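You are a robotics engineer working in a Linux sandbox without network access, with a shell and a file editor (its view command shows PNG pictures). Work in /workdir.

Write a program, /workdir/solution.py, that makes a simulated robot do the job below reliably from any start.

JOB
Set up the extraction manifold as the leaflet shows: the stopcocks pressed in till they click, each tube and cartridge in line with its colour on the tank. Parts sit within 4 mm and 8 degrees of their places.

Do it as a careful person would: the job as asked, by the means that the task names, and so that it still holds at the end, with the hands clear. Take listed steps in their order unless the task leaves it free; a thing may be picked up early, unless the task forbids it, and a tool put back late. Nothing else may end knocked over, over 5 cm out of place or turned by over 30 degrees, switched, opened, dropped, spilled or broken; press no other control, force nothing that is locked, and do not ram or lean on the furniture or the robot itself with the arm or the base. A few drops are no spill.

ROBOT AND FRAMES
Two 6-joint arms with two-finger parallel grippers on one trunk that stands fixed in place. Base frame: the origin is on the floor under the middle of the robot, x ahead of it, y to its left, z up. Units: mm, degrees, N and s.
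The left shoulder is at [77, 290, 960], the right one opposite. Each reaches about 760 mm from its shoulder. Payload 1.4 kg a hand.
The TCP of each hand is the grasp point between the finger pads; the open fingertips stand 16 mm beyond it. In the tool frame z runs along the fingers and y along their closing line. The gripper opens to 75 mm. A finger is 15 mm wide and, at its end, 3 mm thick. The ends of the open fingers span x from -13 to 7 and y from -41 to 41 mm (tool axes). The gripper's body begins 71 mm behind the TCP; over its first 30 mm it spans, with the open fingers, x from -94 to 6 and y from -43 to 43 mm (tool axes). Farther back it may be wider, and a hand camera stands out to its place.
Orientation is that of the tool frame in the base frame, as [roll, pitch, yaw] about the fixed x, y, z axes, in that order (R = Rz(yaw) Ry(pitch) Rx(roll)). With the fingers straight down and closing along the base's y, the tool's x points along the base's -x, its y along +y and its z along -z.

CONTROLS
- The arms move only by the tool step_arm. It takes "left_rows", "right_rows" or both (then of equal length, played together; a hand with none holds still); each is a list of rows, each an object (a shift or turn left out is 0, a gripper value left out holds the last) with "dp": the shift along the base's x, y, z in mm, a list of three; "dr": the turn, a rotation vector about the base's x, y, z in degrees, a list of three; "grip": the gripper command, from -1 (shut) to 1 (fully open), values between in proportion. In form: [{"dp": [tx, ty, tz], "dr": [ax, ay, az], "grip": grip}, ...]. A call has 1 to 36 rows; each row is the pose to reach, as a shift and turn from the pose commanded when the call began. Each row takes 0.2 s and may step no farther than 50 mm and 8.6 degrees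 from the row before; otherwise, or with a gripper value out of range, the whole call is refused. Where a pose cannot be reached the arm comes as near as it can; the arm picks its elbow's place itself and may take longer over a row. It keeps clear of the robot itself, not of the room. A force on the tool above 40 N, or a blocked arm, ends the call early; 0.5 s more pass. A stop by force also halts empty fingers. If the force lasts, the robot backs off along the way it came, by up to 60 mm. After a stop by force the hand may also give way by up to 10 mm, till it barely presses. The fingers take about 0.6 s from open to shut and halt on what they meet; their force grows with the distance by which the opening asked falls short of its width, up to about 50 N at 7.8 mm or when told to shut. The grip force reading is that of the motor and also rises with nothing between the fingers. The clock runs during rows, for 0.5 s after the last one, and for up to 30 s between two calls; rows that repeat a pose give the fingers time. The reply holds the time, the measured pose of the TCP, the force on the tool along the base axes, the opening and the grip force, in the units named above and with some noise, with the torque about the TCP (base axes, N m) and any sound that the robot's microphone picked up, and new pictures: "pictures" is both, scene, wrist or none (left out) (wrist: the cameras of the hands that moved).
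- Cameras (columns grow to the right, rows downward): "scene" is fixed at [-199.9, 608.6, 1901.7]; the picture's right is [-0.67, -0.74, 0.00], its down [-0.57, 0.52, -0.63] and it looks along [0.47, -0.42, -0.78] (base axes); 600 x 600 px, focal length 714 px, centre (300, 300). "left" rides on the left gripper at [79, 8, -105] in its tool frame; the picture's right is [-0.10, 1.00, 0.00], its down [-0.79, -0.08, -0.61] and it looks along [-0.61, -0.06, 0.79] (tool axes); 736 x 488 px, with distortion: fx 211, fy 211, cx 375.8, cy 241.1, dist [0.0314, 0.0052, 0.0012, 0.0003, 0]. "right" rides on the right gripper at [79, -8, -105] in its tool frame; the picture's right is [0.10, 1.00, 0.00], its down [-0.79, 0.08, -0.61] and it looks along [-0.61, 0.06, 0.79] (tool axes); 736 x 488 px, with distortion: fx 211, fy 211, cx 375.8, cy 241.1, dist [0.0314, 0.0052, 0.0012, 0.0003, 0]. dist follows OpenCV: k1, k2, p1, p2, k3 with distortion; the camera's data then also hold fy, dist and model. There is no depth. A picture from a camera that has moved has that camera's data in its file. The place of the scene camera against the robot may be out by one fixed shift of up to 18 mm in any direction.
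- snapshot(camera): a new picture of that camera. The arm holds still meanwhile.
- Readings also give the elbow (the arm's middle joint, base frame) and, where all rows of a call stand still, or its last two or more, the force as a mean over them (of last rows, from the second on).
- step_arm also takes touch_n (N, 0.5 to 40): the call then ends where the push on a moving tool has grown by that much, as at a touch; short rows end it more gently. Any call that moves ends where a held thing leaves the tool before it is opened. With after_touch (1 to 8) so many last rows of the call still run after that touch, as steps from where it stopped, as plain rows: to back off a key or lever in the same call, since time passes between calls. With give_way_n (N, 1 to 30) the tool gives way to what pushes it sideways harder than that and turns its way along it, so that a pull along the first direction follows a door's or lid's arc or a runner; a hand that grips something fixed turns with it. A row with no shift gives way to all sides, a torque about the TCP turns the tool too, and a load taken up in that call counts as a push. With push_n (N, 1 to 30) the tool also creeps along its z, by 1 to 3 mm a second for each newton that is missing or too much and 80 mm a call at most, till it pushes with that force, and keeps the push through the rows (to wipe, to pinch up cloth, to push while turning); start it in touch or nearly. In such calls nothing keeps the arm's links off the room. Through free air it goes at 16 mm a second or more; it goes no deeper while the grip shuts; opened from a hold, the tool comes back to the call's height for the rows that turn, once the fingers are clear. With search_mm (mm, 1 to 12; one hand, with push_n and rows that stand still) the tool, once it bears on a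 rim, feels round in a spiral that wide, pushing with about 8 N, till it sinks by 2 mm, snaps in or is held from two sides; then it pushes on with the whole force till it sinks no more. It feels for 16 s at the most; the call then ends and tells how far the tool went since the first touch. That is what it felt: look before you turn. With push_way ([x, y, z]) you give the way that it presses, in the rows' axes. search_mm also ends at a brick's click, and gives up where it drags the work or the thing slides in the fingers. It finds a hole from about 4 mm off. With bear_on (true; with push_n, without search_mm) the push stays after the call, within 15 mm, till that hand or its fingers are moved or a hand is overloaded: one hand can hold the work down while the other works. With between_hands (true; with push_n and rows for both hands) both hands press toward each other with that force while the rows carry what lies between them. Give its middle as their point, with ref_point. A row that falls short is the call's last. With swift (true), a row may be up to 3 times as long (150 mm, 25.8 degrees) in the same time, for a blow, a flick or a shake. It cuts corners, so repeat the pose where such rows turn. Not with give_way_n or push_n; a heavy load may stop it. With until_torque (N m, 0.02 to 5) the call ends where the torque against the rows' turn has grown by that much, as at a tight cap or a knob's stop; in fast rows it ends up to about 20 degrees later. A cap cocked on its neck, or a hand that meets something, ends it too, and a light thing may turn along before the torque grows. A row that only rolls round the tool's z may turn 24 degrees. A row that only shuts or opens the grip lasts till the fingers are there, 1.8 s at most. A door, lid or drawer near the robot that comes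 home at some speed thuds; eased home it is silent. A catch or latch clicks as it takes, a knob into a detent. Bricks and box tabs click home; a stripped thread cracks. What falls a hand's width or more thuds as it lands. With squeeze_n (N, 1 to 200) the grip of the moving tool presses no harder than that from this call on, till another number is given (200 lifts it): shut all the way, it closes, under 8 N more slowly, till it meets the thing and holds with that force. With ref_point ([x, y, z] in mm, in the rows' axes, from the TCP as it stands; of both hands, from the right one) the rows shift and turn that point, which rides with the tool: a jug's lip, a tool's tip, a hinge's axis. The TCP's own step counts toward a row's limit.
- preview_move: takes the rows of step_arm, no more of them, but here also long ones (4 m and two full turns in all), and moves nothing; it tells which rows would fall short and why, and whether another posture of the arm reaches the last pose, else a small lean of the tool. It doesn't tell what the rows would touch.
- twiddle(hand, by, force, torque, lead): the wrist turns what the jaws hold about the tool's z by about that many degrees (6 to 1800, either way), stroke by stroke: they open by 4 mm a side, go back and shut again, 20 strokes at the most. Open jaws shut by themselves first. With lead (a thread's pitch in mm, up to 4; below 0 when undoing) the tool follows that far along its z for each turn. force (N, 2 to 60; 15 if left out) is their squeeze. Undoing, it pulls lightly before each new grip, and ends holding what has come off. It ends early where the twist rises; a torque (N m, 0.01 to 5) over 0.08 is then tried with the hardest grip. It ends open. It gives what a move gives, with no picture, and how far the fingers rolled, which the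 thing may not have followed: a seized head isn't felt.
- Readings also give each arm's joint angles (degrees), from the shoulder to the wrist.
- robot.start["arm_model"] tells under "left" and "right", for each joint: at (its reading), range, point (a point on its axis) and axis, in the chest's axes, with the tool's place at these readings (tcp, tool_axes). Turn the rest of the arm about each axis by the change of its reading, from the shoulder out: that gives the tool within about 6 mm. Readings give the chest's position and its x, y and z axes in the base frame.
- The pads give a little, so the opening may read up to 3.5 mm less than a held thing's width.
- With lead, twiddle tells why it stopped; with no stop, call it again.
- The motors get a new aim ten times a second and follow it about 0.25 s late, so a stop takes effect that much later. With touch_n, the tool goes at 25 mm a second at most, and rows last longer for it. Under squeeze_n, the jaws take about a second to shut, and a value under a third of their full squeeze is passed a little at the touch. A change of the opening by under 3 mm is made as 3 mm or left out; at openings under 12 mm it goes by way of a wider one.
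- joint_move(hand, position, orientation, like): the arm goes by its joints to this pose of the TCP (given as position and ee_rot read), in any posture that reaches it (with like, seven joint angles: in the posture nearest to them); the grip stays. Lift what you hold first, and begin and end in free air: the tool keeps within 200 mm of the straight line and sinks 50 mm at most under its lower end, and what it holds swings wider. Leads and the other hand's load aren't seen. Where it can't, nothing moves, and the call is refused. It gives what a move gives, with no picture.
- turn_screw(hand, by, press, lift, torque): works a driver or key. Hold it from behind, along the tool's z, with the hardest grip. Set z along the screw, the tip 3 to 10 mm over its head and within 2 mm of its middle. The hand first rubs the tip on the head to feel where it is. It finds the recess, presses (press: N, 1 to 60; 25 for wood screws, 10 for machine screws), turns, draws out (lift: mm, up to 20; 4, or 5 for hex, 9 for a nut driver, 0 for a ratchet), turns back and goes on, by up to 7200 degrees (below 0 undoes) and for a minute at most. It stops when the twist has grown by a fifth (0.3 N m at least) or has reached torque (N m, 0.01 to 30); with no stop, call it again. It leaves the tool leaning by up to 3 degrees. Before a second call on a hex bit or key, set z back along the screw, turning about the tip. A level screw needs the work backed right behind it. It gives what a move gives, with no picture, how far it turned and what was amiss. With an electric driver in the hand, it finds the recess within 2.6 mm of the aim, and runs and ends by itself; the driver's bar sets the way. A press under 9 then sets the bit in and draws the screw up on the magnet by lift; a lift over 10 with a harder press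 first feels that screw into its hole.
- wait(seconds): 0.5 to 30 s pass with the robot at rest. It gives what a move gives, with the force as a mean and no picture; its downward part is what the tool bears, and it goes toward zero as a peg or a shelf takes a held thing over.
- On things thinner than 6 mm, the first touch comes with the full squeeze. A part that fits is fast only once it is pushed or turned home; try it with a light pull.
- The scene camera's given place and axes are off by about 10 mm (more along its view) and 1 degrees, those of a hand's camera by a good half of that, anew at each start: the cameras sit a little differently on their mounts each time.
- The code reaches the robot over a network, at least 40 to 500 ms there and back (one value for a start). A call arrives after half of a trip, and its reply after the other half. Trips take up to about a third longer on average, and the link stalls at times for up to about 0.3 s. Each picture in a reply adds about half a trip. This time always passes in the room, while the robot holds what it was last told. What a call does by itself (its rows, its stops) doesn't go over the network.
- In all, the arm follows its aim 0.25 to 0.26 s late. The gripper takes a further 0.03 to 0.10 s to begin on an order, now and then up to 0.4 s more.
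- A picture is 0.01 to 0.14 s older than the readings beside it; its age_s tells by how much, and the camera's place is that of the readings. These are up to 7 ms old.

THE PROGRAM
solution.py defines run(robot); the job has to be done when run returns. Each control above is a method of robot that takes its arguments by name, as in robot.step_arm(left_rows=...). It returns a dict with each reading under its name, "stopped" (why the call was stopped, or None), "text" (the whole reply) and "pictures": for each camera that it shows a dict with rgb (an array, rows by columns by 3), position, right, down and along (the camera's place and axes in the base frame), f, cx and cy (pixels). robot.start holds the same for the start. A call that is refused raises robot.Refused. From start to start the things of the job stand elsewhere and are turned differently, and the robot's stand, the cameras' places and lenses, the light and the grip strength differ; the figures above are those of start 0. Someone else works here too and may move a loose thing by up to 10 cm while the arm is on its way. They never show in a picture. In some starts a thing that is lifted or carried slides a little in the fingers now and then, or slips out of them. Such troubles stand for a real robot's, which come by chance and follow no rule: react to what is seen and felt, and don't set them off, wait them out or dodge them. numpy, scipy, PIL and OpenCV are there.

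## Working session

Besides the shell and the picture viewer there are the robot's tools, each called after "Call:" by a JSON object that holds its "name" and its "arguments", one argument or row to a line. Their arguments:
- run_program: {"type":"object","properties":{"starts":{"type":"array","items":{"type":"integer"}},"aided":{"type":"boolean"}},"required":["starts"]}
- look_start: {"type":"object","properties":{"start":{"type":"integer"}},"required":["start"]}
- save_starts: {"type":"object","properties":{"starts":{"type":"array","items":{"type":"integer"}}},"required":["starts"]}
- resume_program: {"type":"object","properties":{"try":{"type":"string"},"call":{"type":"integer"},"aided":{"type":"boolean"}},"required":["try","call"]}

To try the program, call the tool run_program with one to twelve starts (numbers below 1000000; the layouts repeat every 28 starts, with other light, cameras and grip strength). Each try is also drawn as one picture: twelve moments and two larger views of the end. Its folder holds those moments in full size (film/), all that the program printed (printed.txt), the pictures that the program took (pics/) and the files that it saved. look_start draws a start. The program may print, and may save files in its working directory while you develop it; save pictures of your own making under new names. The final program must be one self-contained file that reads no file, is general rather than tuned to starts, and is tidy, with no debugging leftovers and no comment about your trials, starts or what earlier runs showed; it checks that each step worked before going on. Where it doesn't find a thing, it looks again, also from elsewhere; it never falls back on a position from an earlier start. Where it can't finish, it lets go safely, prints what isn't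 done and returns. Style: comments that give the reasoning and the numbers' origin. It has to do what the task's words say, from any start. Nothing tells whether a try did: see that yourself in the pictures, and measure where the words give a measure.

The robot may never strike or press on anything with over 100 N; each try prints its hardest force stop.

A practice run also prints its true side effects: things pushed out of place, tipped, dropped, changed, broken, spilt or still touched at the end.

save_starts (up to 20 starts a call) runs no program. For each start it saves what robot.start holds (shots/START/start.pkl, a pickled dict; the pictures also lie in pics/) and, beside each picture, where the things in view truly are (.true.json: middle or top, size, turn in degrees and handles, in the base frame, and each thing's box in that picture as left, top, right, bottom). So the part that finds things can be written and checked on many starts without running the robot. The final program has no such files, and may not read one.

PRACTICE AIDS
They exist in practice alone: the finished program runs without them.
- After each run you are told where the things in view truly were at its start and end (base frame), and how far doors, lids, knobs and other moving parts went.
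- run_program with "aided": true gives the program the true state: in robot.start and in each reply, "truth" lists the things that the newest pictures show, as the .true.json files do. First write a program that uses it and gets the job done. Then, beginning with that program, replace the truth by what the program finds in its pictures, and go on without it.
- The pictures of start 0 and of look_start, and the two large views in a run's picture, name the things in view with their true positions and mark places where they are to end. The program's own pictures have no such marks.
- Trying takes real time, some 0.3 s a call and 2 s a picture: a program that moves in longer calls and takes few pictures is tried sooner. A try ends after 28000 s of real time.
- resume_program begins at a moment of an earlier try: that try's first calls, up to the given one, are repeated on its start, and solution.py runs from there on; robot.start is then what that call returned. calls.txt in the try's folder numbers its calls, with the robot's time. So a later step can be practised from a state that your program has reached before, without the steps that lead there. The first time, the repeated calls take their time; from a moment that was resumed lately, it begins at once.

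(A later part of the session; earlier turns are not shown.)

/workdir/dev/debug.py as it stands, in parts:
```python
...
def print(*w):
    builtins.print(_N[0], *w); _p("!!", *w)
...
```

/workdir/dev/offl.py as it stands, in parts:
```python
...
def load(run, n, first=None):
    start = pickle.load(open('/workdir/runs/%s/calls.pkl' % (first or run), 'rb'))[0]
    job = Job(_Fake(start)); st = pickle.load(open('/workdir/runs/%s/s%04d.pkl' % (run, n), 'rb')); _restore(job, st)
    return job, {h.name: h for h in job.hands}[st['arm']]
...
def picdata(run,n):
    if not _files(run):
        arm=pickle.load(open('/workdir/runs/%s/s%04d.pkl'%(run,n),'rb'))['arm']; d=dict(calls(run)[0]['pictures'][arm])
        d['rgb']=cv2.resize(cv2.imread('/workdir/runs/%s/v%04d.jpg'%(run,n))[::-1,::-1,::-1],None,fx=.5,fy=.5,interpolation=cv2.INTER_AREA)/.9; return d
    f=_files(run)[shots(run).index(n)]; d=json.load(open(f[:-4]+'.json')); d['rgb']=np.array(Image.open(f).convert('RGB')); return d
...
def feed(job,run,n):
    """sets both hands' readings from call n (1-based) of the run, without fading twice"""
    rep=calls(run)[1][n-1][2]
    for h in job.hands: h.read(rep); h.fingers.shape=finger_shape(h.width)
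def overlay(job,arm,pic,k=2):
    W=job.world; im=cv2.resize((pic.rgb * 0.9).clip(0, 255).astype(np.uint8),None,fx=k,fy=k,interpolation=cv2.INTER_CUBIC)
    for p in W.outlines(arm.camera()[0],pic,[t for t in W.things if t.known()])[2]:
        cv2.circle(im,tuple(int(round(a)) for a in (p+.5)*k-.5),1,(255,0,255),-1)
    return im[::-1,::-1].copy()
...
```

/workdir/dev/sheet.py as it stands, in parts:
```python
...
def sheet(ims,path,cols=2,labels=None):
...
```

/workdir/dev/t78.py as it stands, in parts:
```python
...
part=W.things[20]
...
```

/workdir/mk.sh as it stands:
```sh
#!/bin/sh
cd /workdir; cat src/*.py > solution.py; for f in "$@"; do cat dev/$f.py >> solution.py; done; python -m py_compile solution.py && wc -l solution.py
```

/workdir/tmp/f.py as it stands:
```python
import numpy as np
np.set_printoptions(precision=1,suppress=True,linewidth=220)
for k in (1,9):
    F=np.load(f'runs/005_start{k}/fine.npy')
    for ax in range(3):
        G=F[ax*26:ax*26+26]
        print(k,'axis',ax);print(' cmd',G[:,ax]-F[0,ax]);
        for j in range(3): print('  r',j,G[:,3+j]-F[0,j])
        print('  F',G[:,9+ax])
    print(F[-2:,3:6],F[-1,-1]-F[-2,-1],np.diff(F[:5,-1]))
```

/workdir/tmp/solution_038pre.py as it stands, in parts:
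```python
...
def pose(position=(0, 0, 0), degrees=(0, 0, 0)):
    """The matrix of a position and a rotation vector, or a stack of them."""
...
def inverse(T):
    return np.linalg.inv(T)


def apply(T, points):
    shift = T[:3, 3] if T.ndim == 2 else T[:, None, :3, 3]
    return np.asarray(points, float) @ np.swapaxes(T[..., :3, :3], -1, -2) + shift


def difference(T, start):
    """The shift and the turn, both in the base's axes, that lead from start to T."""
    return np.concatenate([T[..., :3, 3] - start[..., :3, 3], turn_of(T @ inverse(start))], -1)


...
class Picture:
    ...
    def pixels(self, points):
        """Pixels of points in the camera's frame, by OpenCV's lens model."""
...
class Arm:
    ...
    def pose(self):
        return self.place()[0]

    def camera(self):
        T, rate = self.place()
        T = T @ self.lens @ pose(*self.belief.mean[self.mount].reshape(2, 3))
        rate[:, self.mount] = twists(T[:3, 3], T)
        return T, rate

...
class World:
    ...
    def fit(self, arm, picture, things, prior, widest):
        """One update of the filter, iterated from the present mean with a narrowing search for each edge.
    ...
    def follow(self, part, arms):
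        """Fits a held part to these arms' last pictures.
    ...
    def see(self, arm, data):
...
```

```bash
cd /workdir; cat src/e_hand.py; grep -n "def stopcock_shape" -A22 src/c_things.py
```

```text
# ---------------------------------------------------------------- moving the hands

def hand_pose(position, heading, tilt):
    """The tool with its fingers leaning from straight down by tilt toward heading, and closing level."""
    return pose(position, np.multiply.outer(heading, Z)) @ pose(degrees=np.multiply.outer(180 - np.array(tilt), Y))


def between(start, end, spacing):
    """Poses along the straight way from start to end, at most that many mm, or a quarter as many degrees, apart."""
    step = difference(end, start)
    count = int(max(norm(step[:3]), 4 * norm(step[3:])) / spacing) + 1
    return moved(start, np.outer(np.arange(1, count + 1) / count, step))


class Hand(Arm):
    """An arm that moves its true tool, as the filter knows it, and keeps off the things that are known."""

    # A straight elbow has to swing far for a millimetre, which jerks the hand. This slack keeps it bent by 28 degrees.
    SLACK = 16

    def __init__(self, robot, world, name):
        super().__init__(world.belief, name, robot.start)
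        self.robot, self.world = robot, world
        self.side = 1 if name == "left" else -1
        self.other, self.calibrated = None, False
        self.fingers = Thing(world, "fingers", finger_shape(self.width))
        self.gripper = Thing(world, "gripper", gripper_shape())
        for part in (self.fingers, self.gripper):
            part.parent, part.found = self, True
        self.finger_skin, self.gripper_skin = finger_shape(0.02).skin(4), self.gripper.shape.skin(14)

    def send(self, steps, width=None, **options):
        grip = {} if width is None else {"grip": float(np.clip(2 * width / OPEN - 1, -1, 1))}
        rows = [{"dp": step[:3].tolist(), "dr": step[3:].tolist(), **grip} for step in np.array(steps, float)]
        reply = self.robot.step_arm(**{self.name + "_rows": rows}, **options)
        for hand in (self, self.other):
            hand.read(reply)
        self.fingers.shape = finger_shape(self.width)
        part = self.held
        if part and self.width < part.girth / 2:
            self.held, self.load = None, 0
            part.lose()
            raise Setback(f"the {part.name} has slipped out of the fingers")
        # A sound is told with the next reply, which may be to a call of the other hand.
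        if self.world.last_gripped and any(sound in str(reply.get("heard")) for sound in ("snap", "click")):
            self.world.last_gripped.clicked = True
        return reply

    def move(self, steps, **options):
        """Plays rows in free air. Returns whether the robot has held the arm back for the other one's sake.

        It keeps the forearms farther apart than the hands are planned to be. The other hand then draws aside."""
        reply, other = self.send(steps, **options), self.other
        if reply["stopped"]:
            raise Setback(f"the {self.name} hand has met something on its way")
        crowded = "would meet the other arm" in reply["text"] and not other.held
        if crowded:
            other.send(np.outer((0.5, 1), np.r_[30 * other.side * Y - 20 * other.reading[:3, 2], 0, 0, 0]))
        return crowded

    def grip(self, width, **options):
        return self.send(np.zeros((2, 6)), width, **options)

    def steps_to(self, goals):
        """The rows that lead to these true poses. They count from the reading, so the arm's present sag is kept."""
        readings = inverse(self.error(self.solve(goals)[0])) @ moved(goals, -self.belief.mean[self.rest])
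        return difference(readings, self.reading)

    def eased(self, goal):
        """The goal, or if that would stretch the arm too far, the goal leant back about the held part's foot."""
        foot = pose((inverse(self.pose()) @ self.held.pose())[:3, 3]) if self.held else np.eye(4)
        axis = unit(np.cross(goal[:3, 3] - self.points[0], Z))
        for _ in range(3):
            lack = self.SLACK - self.slack(goal[None])[0]
            # The wrist is some 260 mm from the foot, so a degree gains 4.5 mm.
            if 0.5 < lack < np.inf:
                goal = moved(goal @ foot, np.r_[0, 0, 0, axis * lack / 4.5]) @ inverse(foot)
        return goal

    def go(self, goal, pace=25, **options):
        """Straight to a pose, at that many mm a row."""
        goal = self.eased(goal)
        for _ in range(8):
            way = between(self.pose(), goal, pace)
            if not self.move(self.steps_to(way[:36]), **options) and len(way) <= 36:
                return

    def nudge(self, T, step):
        """Shifts and turns the pose T, which rides with the tool. Two more rows let the joints stop creeping."""
        start = self.pose()
        steps = self.steps_to(between(start, self.eased(moved(T, step) @ inverse(T) @ start), 5)[:34])
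        self.move(np.vstack([steps, steps[-1], steps[-1]]))
        # In free air the joints' friction reads as up to 15 N.
        if norm(self.force) > 22:
            self.send(np.outer(np.arange(1, 6), 4 * np.r_[unit(self.force), 0, 0, 0]))
            raise Setback(f"the {self.name} hand pushes on something")

    def settle(self, goal, within):
        """The joints stick and slip by about 1 mm, so this repeats small moves till one of them ends near enough."""
        force = self.force
        for _ in range(6):
            step = difference(self.eased(goal), self.pose())
            # The joints' friction changes the force's reading by some 5 N. A change of 12 N is a push on something.
            if (norm(step[:2]) < within and abs(step[2]) < 1 + within and norm(step[3:]) < 0.5 + within / 2
                    or norm(self.force - force) > 12):
                return
            self.nudge(self.pose(), 0.7 * step)

    def press(self, most):
        """Pushes straight down, harder and harder till the held part clicks in or that force is reached, and eases off.

        The wrist is twenty times as soft as the elbow, so a hand that is just sent lower pushes along its slant and
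        tips the tank. Instead each joint is aimed off by what its share of an upright force takes."""
        angles, (tool, points, axes) = self.angles, self.links(self.angles[None])
        give = np.degrees(np.cross(axes[0], tool[0, :3, 3] - points[0]) / 1000 / self.STIFFNESS[:, None])
        aims, demand = [self.reading] * 3, np.zeros(3)
        for force in np.arange(0, most, 2.0):
            demand += 2 * Z + (0.2, 0.2, 0.4) * (force * Z - self.force)
            offset = difference(self.links((angles - give @ demand)[None])[0][0], tool[0])
            # With its aim some 135 mm or 29 degrees away the arm counts as blocked, and at 40 N it stops.
            share = max(norm(offset[:3]) / 126, norm(offset[3:]) / 27, 1)
            taken = self.bear(aims, moved(aims[0], offset / share))
            if not taken or self.held.clicked or share > 1 or norm(self.force) > 34:
                break
        # Back the way it came. A short step comes first and shows whether the arm has kept its aim.
        if taken and self.bear(aims, aims[-3]):
            del aims[-3:]
        self.send(difference(np.array(aims[::-1]), aims[-1]))

    def bear(self, aims, aim):
        """Moves a push on to that aim, and notes in `aims` what there is to undo. Returns whether it was taken up.

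        A blocked arm takes its reading as its aim, and between two calls it does so unannounced. Undoing the whole push
        would then drag the tank along. The force gives it away: across the fingers the arm yields 7 mm a newton, and
        the rest of its give stays under 30 mm."""
        before, step = self.reading, difference(aim, aims[-1])
        reply = self.send(np.outer([1 / 3, 2 / 3, 1, 1, 1], step))
        if reply["stopped"]:
            # After a stop by force the robot backs off by itself.
            aims[3:] = between(aims[0], before, 10) if "blocked" in reply["stopped"] else []
        elif norm((aim - self.reading)[:3, 3]) > 55 + 7 * norm(self.force @ self.reading[:3, :2]):
            aims[3:] = between(aims[0], moved(before, step), 10)
        elif "out of reach" not in reply["text"]:
            aims.append(aim)
        return aims[-1] is aim

    def skin(self, width):
        apart = np.sign(self.finger_skin[:, 1:2]) * width / 2 * Y
        return np.vstack([self.finger_skin + apart, self.gripper_skin])

    def travel(self, goal, width=None, descend=True):
        """Straight, or else up, across and down: the lowest way on which hand and load pass everything by 15 mm."""
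        here, obstacles = self.pose(), self.world.obstacles(self)
        points = self.skin(max(self.width, width or 0))
        if self.held:
            points = np.vstack([points, apply(inverse(here) @ self.held.pose(), self.held.shape.skin(12))])
        for level in min(here[2, 3], goal[2, 3]) + np.arange(0, 400, 12):
            up, over = (self.eased(raised(T, max(level - T[2, 3], 0))) for T in (here, goal))
            way = np.concatenate([up[None], between(up, over, 15)])
            room = clearance(way, points, obstacles, 15)
            # Where an end of it lies between things, the way may narrow toward that end, down to 6 mm.
            needs = [max(room[end] - 1, 6) + 0.25 * norm(way[:, :3, 3] - way[end, :3, 3], axis=1) for end in (0, -1)]
            if (room >= np.minimum(np.minimum(*needs), 15)).all():
                break
        else:
            raise Setback(f"the {self.name} hand finds no free way")
        for leg, grip in ((up, None), (over, width), (goal if descend else over, None)):
            if norm(difference(leg, self.pose())) > 5 or grip:
                self.go(leg, width=grip)

    def opening(self, part, span, T):
        """The opening that leaves the fingers most room at T, toward that span of the part and toward all else."""
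        obstacles = self.world.obstacles(self, part)
        return span + 2 * max((3.5, 5, 6.5, 8), key=lambda gap: (
            clearance(T[None], self.skin(span + 2 * gap), obstacles, gap)[0] + gap / 4))

    def let_go(self, part):
        """Opens the fingers and draws them 40 mm back along themselves.

        That way is as free as the grasp was. Going up, they might catch under a cartridge's rim."""
        self.grip(self.opening(part, part.girth, self.pose()))
        self.go(self.pose() @ pose(-40 * Z), 6)

    def picture(self):
        self.last = self.world.see(self, self.send(np.zeros((1, 6)), pictures="wrist")["pictures"][self.name])
        return self.last

    def look(self, *sought):
        """Takes a picture, searches it for the sought things, and learns from all that it shows.

        Returns for each thing in view the share of its outline that is borne out."""
        picture, world = self.picture(), self.world
        found = [thing for thing in sought if world.seek(self, picture, thing)]
        shares = world.absorb(self, picture, skip=[member for thing in found for member in world.family(thing)])
        # The small parts show few edges; their colour in its place proves as much.
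        for part, shown in world.read_marks(self, picture).items():
            shares[part] = max(shares.get(part, 0), int(shown))
        return shares | dict.fromkeys(found, 1)

    def calibrate(self):
        """Finds the camera's true mount from the outline of the open fingers. Returns whether it has."""
        picture, prior = self.picture(), self.belief.mean
        for shift in grid((0, -6, 6), (0, -6, 6)):
            self.belief.mean = prior.copy()
            self.belief.mean[self.mount][:2] += shift
            cov, tally = self.world.fit(self, picture, [self.fingers], prior, 10)
            due, agree, _ = tally[self.fingers]
            if agree > 0.85 * due:
                self.belief.cov, self.calibrated = cov, True
                return True
        self.belief.mean = prior
        return False


98:def stopcock_shape():
99-    shape = Shape(3.1)
100-    shape.box((-1.4, 1.4), (-13.8, -8.1), (9.9, 22.9), VIVID, 1)
101-    shape.cylinder((COCK_TIP, COCK_TOP), 6.2, LIGHT, "t")
102-    shape.cylinder((0, COCK_TIP), 2.1, ANY)
103-    shape.disc((0, 0, COCK_TOP), 2.45, DARK)
104-    shape.mark([0], [-11], 17, RED)
105-    return shape
106-
107-
108-def cartridge_shape():
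109-    shape = Shape()
110-    shape.cylinder((39.2, 69.5), 7.9, VIVID, "nb")
111-    shape.cylinder((73, 75), 9.8)
112-    shape.disc((0, 0, 75), 9.8, LIGHT)
113-    shape.cylinder((CARTRIDGE_TIP, 24), 7.7, ANY)
114-    shape.cylinder((24, 39.2), 7.7)
115-    shape.cylinder((0, CARTRIDGE_TIP), 2.1, ANY)
116-    shape.mark([0], [0], 49, COLOURED)
117-    return shape
118-
119-
120-# The outline of a finger as its own camera sees it, from the outer side round the tip to the pad's far edge,
```

```bash
cd /workdir; cat dev/offl.py; ls -t dev | head -20; cat dev/t79.py 2>/dev/null; cat dev/t80.py 2>/dev/null; for d in runs/*; do n=$(ls $d | grep -c '^s0.*pkl'); [ $n -gt 0 ] && echo -n "$(basename $d):$n "; done; df -h /workdir | tail -1
```

```text
"""Offline helpers: from offl import *"""
import sys, os, glob, json, pickle, time
_src = "".join(open(f).read() for f in sorted(glob.glob('/workdir/src/*.py'))) + open('/workdir/dev/resume.py').read()
exec(compile(_src, 'all', 'exec'))
np.set_printoptions(precision=2, suppress=True, linewidth=200)
class _Fake:
    def __init__(s, start): s.start = start
def load(run, n, first=None):
    start = pickle.load(open('/workdir/runs/%s/calls.pkl' % (first or run), 'rb'))[0]
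    job = Job(_Fake(start)); st = pickle.load(open('/workdir/runs/%s/s%04d.pkl' % (run, n), 'rb')); _restore(job, st)
    return job, {h.name: h for h in job.hands}[st['arm']]
def ht(T): return int(round(heading_of(T[:3, 2]))), int(round(np.degrees(np.arccos(-T[2, 2]))))
from PIL import Image
import functools
@functools.lru_cache(None)
def _files(run):
    f=[f for f in glob.glob('/workdir/runs/%s/pics/*.png'%run) if not os.path.basename(f).startswith('000_')]
    f.sort(key=lambda f:int(os.path.basename(f).split('_')[0])); return f
@functools.lru_cache(None)
def shots(run): return sorted(int(os.path.basename(f)[1:5]) for f in glob.glob('/workdir/runs/%s/s[0-9]*.pkl'%run))
def picdata(run,n):
    if not _files(run):
        arm=pickle.load(open('/workdir/runs/%s/s%04d.pkl'%(run,n),'rb'))['arm']; d=dict(calls(run)[0]['pictures'][arm])
        d['rgb']=cv2.resize(cv2.imread('/workdir/runs/%s/v%04d.jpg'%(run,n))[::-1,::-1,::-1],None,fx=.5,fy=.5,interpolation=cv2.INTER_AREA)/.9; return d
    f=_files(run)[shots(run).index(n)]; d=json.load(open(f[:-4]+'.json')); d['rgb']=np.array(Image.open(f).convert('RGB')); return d
_calls={}
def calls(run):
    if run not in _calls: _calls[run]=pickle.load(open('/workdir/runs/%s/calls.pkl'%run,'rb'))
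    return _calls[run]
def feed(job,run,n):
    """sets both hands' readings from call n (1-based) of the run, without fading twice"""
    rep=calls(run)[1][n-1][2]
    for h in job.hands: h.read(rep); h.fingers.shape=finger_shape(h.width)
def overlay(job,arm,pic,k=2):
    W=job.world; im=cv2.resize((pic.rgb * 0.9).clip(0, 255).astype(np.uint8),None,fx=k,fy=k,interpolation=cv2.INTER_CUBIC)
    for p in W.outlines(arm.camera()[0],pic,[t for t in W.things if t.known()])[2]:
        cv2.circle(im,tuple(int(round(a)) for a in (p+.5)*k-.5),1,(255,0,255),-1)
    return im[::-1,::-1].copy()
def names(sh): 
    by={}
    for t,v in sh.items(): by.setdefault(t.name[:5]+('B' if 'board' in t.name else ''),[]).append(v)
    return ' '.join('%s %.2f'%(n,np.median(v)) for n,v in by.items())
ex16.py
fin.py
t84.py
debug.py
t83.py
t82.py
t81.py
t80.py
t79.py
t78.py
rp.py
mo.py
mk15.sh
ex15.py
t77.py
t76.py
t75.py
t74.py
t73.py
t72.py
import glob,re,numpy as np
for d in sorted(glob.glob('/workdir/runs/02[0168]_start*')+glob.glob('/workdir/runs/03[046]_start*')):
    try: L=open(d+'/log.txt').read().split('\n')
    except Exception: continue
    for i,l in enumerate(L):
        m=re.match(r'(\d+)\s+JUMP held (\w+) (\[.*?\]) \[(.*)\]',l)
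        if m:
            v=np.array(m.group(4).split(),float)
            if abs(v[4])>7 or np.linalg.norm(v[:3])>4:
                prev=[x for x in L[max(0,i-12):i] if re.match(r'\d+ \* (lower|press|pick|watch|plan)',x)]
                print(d.split('/')[-1],m.group(1),m.group(2),m.group(3),v,'| after',prev[-1].split()[2] if prev else '-')
from t78 import *
for n in ('763_right','766_right'): fol([look(job,run,n,11.4)])
arms=[look(job,run,'772_right',11.4),look(job,run,'773_left',25)]
belief=W.belief; part.slacken(0.3); mean,cov,slips=belief.mean,belief.cov,part.slips()
turns=[(s,0) for s in range(-15,16,5)]+[(0,-4),(0,4)]
for slip in [None]+[(d,0,*t) for d in (0,4) for t in turns]:
    belief.mean,belief.cov=mean.copy(),cov.copy(); c=[]
    if slip:
        belief.mean[part.slot]+=slip@slips; part.slacken(2.5,1.5,2); part.loosen([.4,.4,.4,1,1,2])
    for a in arms:
        belief.cov,t=W.fit(a,a.last,[part],belief.mean,8); c.append(tuple(map(int,t.get(part,(0,0)))))
    due,ag=np.sum(c,0); print(slip,c,round((ag-due/2)/54-(0.08+0.005*np.abs(slip).sum() if slip else 0),3),difference(inh(),H0))
020_start58:308 020_start60:249 020_start62:312 020_start65:252 020_start68:316 020_start71:283 020_start72:302 020_start73:303 020_start74:328 020_start76:298 020_start77:288 020_start83:302 021_start112:319 021_start113:193 021_start115:286 021_start116:319 021_start117:286 021_start119:211 021_start120:288 021_start121:285 021_start122:302 021_start123:270 021_start124:235 021_start130:292 024_start0:134 024_start1:236 024_start2:214 024_start3:342 024_start4:81 024_start5:154 024_start6:123 024_start7:83 025_start10:146 025_start11:104 025_start12:185 025_start13:176 025_start14:127 025_start15:297 025_start8:194 025_start9:160 026_start140:297 026_start141:301 026_start142:305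 026_start143:303 026_start144:304 026_start145:302 026_start152:291 026_start154:305 026_start156:300 026_start160:285 026_start162:315 026_start165:303 027_start0:120 027_start1:120 027_start3:120 027_start4:120 027_start5:120 027_start7:120 028_start200:314 028_start201:312 028_start202:309 028_start203:309 028_start204:287 028_start205:272 028_start206:312 028_start207:300 028_start208:213 028_start209:149 028_start210:302 028_start211:317 029_start12:333 029_start20:118 029_start3:302 029_start9:330 030_start212:299 030_start213:287 030_start214:303 030_start215:293 030_start216:302 030_start217:302 030_start218:291 030_start219:303 030_start220:304 030_start221:275 030_start222:298 030_start223:300 031_start1:319 031_start12:293 031_start14:310 031_start17:304 031_start20:265 031_start23:290 031_start3:281 031_start5:318 031_start7:285 031_start9:310 033_start11:345 033_start19:287 033_start2:299 033_start6:225 034_start11:114 034_start19:114 034_start2:118 034_start6:125 036_start224:282 036_start233:296 037_start0:232 037_start11:323 037_start5:333 037_start9:184 /dev/vda        252G   29G   53G  35% /
```

```bash
cd /workdir; cat dev/t83.py; echo -----; cat dev/t84.py; cat > dev/t85.py <<'EOF'
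"""037_start11: the re-picked stopcock, with follow switched on"""
from offl import *
run='037_start11'
def look(job,n):
    arm=pickle.load(open('/workdir/runs/%s/s%04d.pkl'%(run,n),'rb'))['arm']; h=job.left if arm=='left' else job.right
    feed(job,run,n); d=picdata(run,n); h.picture=lambda: (setattr(h,'last',job.world.see(h,d)),h.last)[1]
    h.look(); return h
def go(first,groups,idx):
    job,_=load(run,first); W=job.world; part=W.things[idx]; part.parent.held=part
    g=pose(part.height*Z); inh=lambda: inverse(part.parent.pose())@part.pose()@g; H0=inh(); ims=[]
    for grp in groups:
        arms=[look(job,n) for n in grp]
        n=[]; fit=W.fit; W.fit=lambda *a:(n.append(fit(*a)),n[-1])[1]
        sig=np.sqrt(W.belief.cov[part.slot,part.slot][5,5])
        W.follow(part,arms); del W.fit
        print(grp,'sig %.1f'%sig,len(n),[tuple(map(int,t.get(part,(0,0)))) for _,t in n[:len(arms)]],'in part',difference(inverse(H0)@inh(),np.eye(4)))
        for a in arms:
            im=overlay(job,a,a.last,5); px=(a.last.size-1-a.last.pixels(apply(inverse(a.camera()[0]),apply(part.pose(),15*Z))))*5; x,y=px.astype(int)
            im=np.pad(im,((200,200),(200,200),(0,0))); ims.append(im[y+200-150:y+200+150,x+200-150:x+200+150])
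    return ims
if __name__=='__main__':
    ims=go(586,[(586,),(588,),(593,594),(596,597),(604,605)],15)
    ims+=go(626,[(626,),(628,),(631,632),(634,635),(637,638),(645,646)],15)
    from sheet import sheet; sheet(ims,'/workdir/tmp/s0.png',5)
EOF
cd dev; export OMP_NUM_THREADS=1 OPENBLAS_NUM_THREADS=1; time python3 t85.py
```

```text
import pickle,sys,numpy as np
np.set_printoptions(precision=1,suppress=True,linewidth=200)
res=sum((pickle.load(open('/workdir/tmp/fan_%s_%d.pkl'%(sys.argv[1],k),'rb')) for k in (0,1)),[])
def choose(R,w=0,tw=4,base=0.08,ks=0.005,kt=0.005,kd=0.005,gate=0.7,wd=0.5):
    due,ag,odue,oag=R[:,4]+R[:,8],R[:,5]+R[:,9],R[:,6]+R[:,10],R[:,7]+R[:,11]
    if len(R)==1 or ag[0]>gate*due[0]: return 0
    odds=np.nan_to_num(base+kd*R[:,0]+ks*abs(R[:,2])+kt*abs(R[:,3])); odds[abs(R[:,3])>tw]=9
    return np.argmax((ag-due/2+w*(oag-wd*odue))/(due[0]+10)-odds)
perts=list(dict.fromkeys(r[3] for r in res)); print(perts)
def ev(**kw):
    out=[]
    for p in perts:
        e=np.array([r[4][choose(r[4],**kw),12:] for r in res if r[3]==p]); tip=np.linalg.norm(e[:,:3],axis=1)
        out.append('%2d/%2d'%((tip>2.5).sum(),(tip>5).sum()))
    print(kw,len(e),' | '.join(out))
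if __name__=='__main__':
    ev()
    for tw in (4,8):
        for w in (0,0.3,0.5,1): ev(tw=tw,w=w)
    for w in (0.5,1):
        for wd in (0,0.3): ev(tw=8,w=w,wd=wd)
    for ks in (0.003,0.01): ev(tw=8,w=0.5,ks=ks)
    ev(tw=8,w=0.5,base=0.04); ev(tw=8,w=0.5,gate=0.8); ev(tw=8,w=1,gate=0.8)
    print('oracle',[int(sum(np.linalg.norm(r[4][:,12:15],axis=1).min()>2.5 for r in res if r[3]==p)) for p in perts])
    R=np.array([r[4][0] for r in res if r[3]==perts[0]]); print(R[:,4:12].mean(0))
-----
from t78 import *
for n in ('763_right','766_right'): fol([look(job,run,n,11.4)])
m0,c0=W.belief.mean.copy(),W.belief.cov.copy(); st=[(h,h.reading,h.angles) for h in job.hands]
for tw in (0,-2,-4,-6):
    W.belief.mean,W.belief.cov=m0.copy(),c0.copy()
    for h,r,a in st: h.reading,h.angles=r,a
    W.belief.mean[part.slot]+=(0,0,0,tw)@part.slips(); print('== twist',tw)
    fol([look(job,run,'772_right',11.4),look(job,run,'773_left',25)])
print('== forced wrong swing')
W.belief.mean[part.slot]+=(2.5,0,14,-3)@part.slips()
for a,b in ((775,776),(778,779),(792,793)): fol([look(job,run,'%d_right'%a,11.4),look(job,run,'%d_left'%b,25)])
(586,) sig 12.0 28 [(19, 13, 23)] in part [-0.33  0.16 -1.45 -0.98 -0.96 -9.54]
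(588,) sig 3.3 28 [(19, 12, 22)] in part [ -0.91   0.26  -2.12  -2.28  -0.61 -10.78]
(593, 594) sig 2.8 56 [(19, 3, 20), (22, 13, 4)] in part [-1.72  0.49 -2.06 -2.42 -3.97 -2.08]
(596, 597) sig 1.1 56 [(19, 0, 15), (22, 17, 14)] in part [-1.73  0.52 -2.1  -2.52 -4.22 -1.6 ]
(604, 605) sig 0.7 56 [(20, 6, 6), (22, 20, 4)] in part [-2.15  0.6  -2.63 -2.69 -4.22 -1.89]
(626,) sig 12.0 28 [(22, 1, 6)] in part [ -0.4    1.39  -0.27   0.31   0.45 -19.32]
(628,) sig 2.2 1 [(20, 15, 12)] in part [ -0.42   1.9   -0.35   0.64   0.54 -20.59]
(631, 632) sig 1.1 56 [(19, 13, 10), (21, 6, 13)] in part [  0.55   0.18   0.43   1.11   2.25 -20.94]
(634, 635) sig 1.2 56 [(21, 15, 12), (21, 13, 16)] in part [  0.57   0.2    0.46   0.72   2.03 -21.34]
(637, 638) sig 1.0 2 [(21, 18, 11), (21, 16, 15)] in part [  0.66   0.09   0.41   0.71   2.11 -21.51]
(645, 646) sig 0.9 56 [(21, 16, 5), (21, 13, 7)] in part [  0.65   0.09   0.42   0.55   2.1  -21.72]
real	0m35.148s
user	0m34.221s
sys	0m0.915s
```

View /workdir/tmp/s0.png

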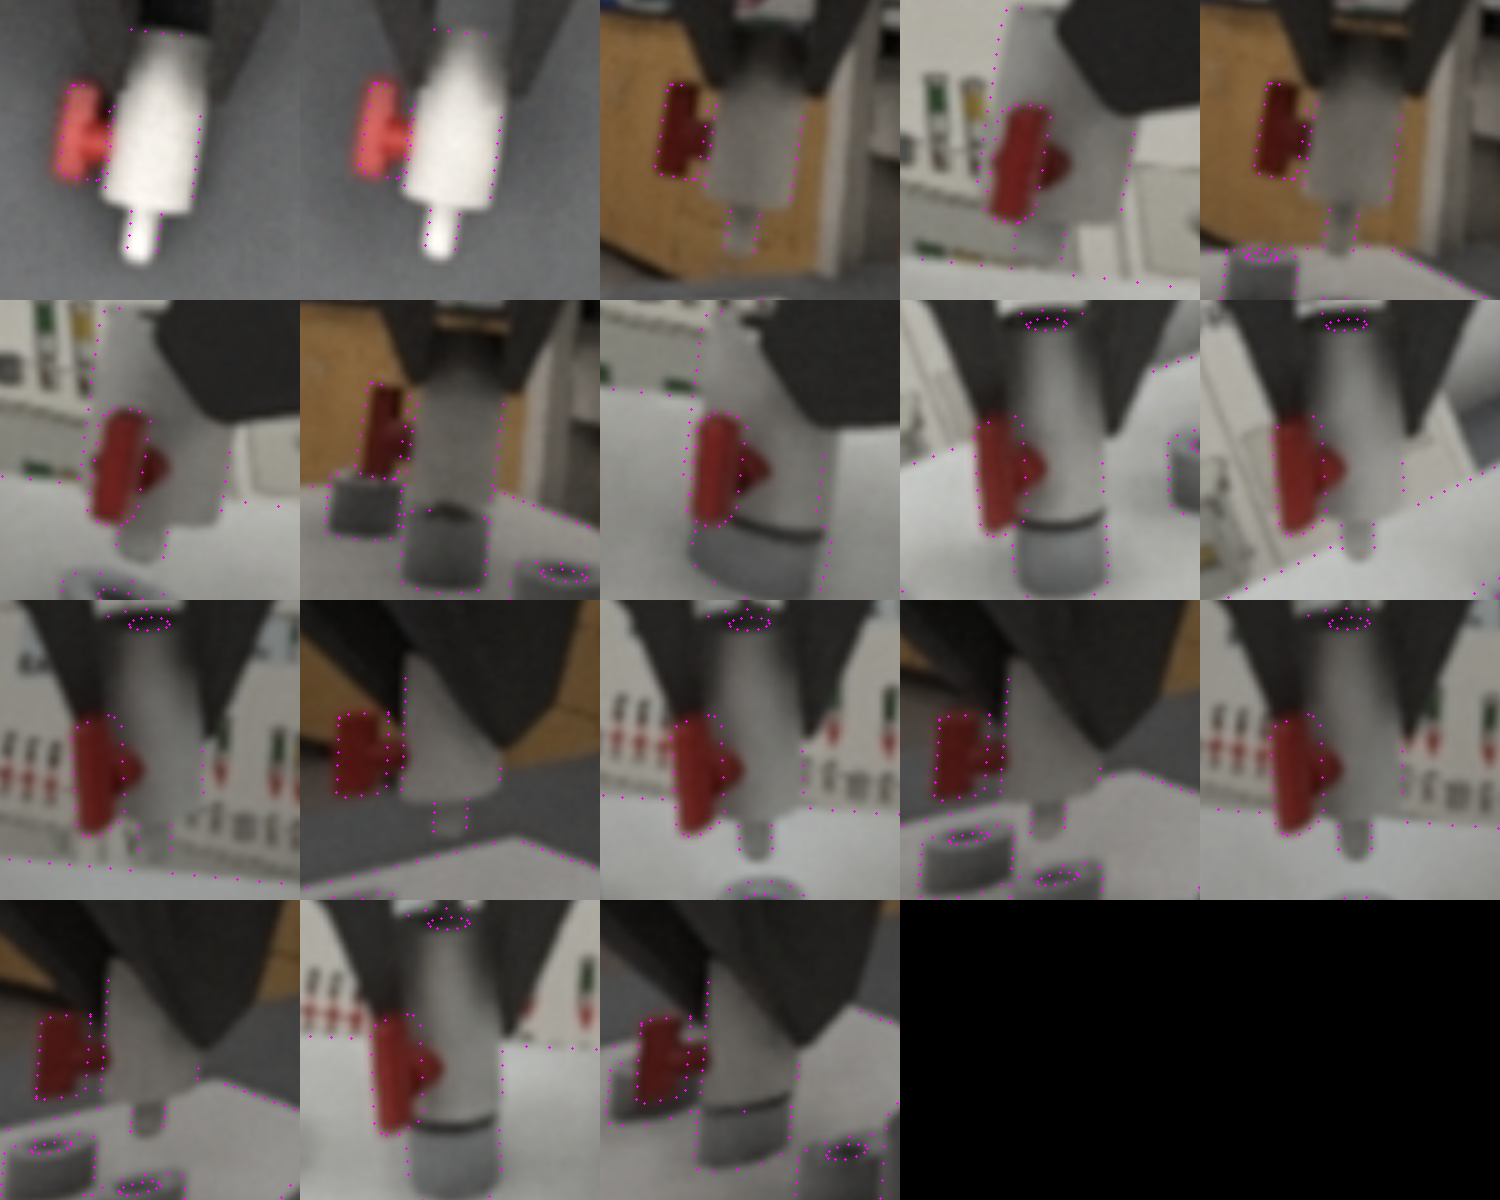

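```bash
cd /workdir; ./mk.sh; cmp solution.py tmp/solution_038pre.py && echo same; cp solution.py tmp/solution_038.py; rm -rf tmp/src_038; cp -r src tmp/src_038; grep -n "open(\|pickle\|truth\|imwrite" solution.py
```

```text
1904 solution.py
same
```

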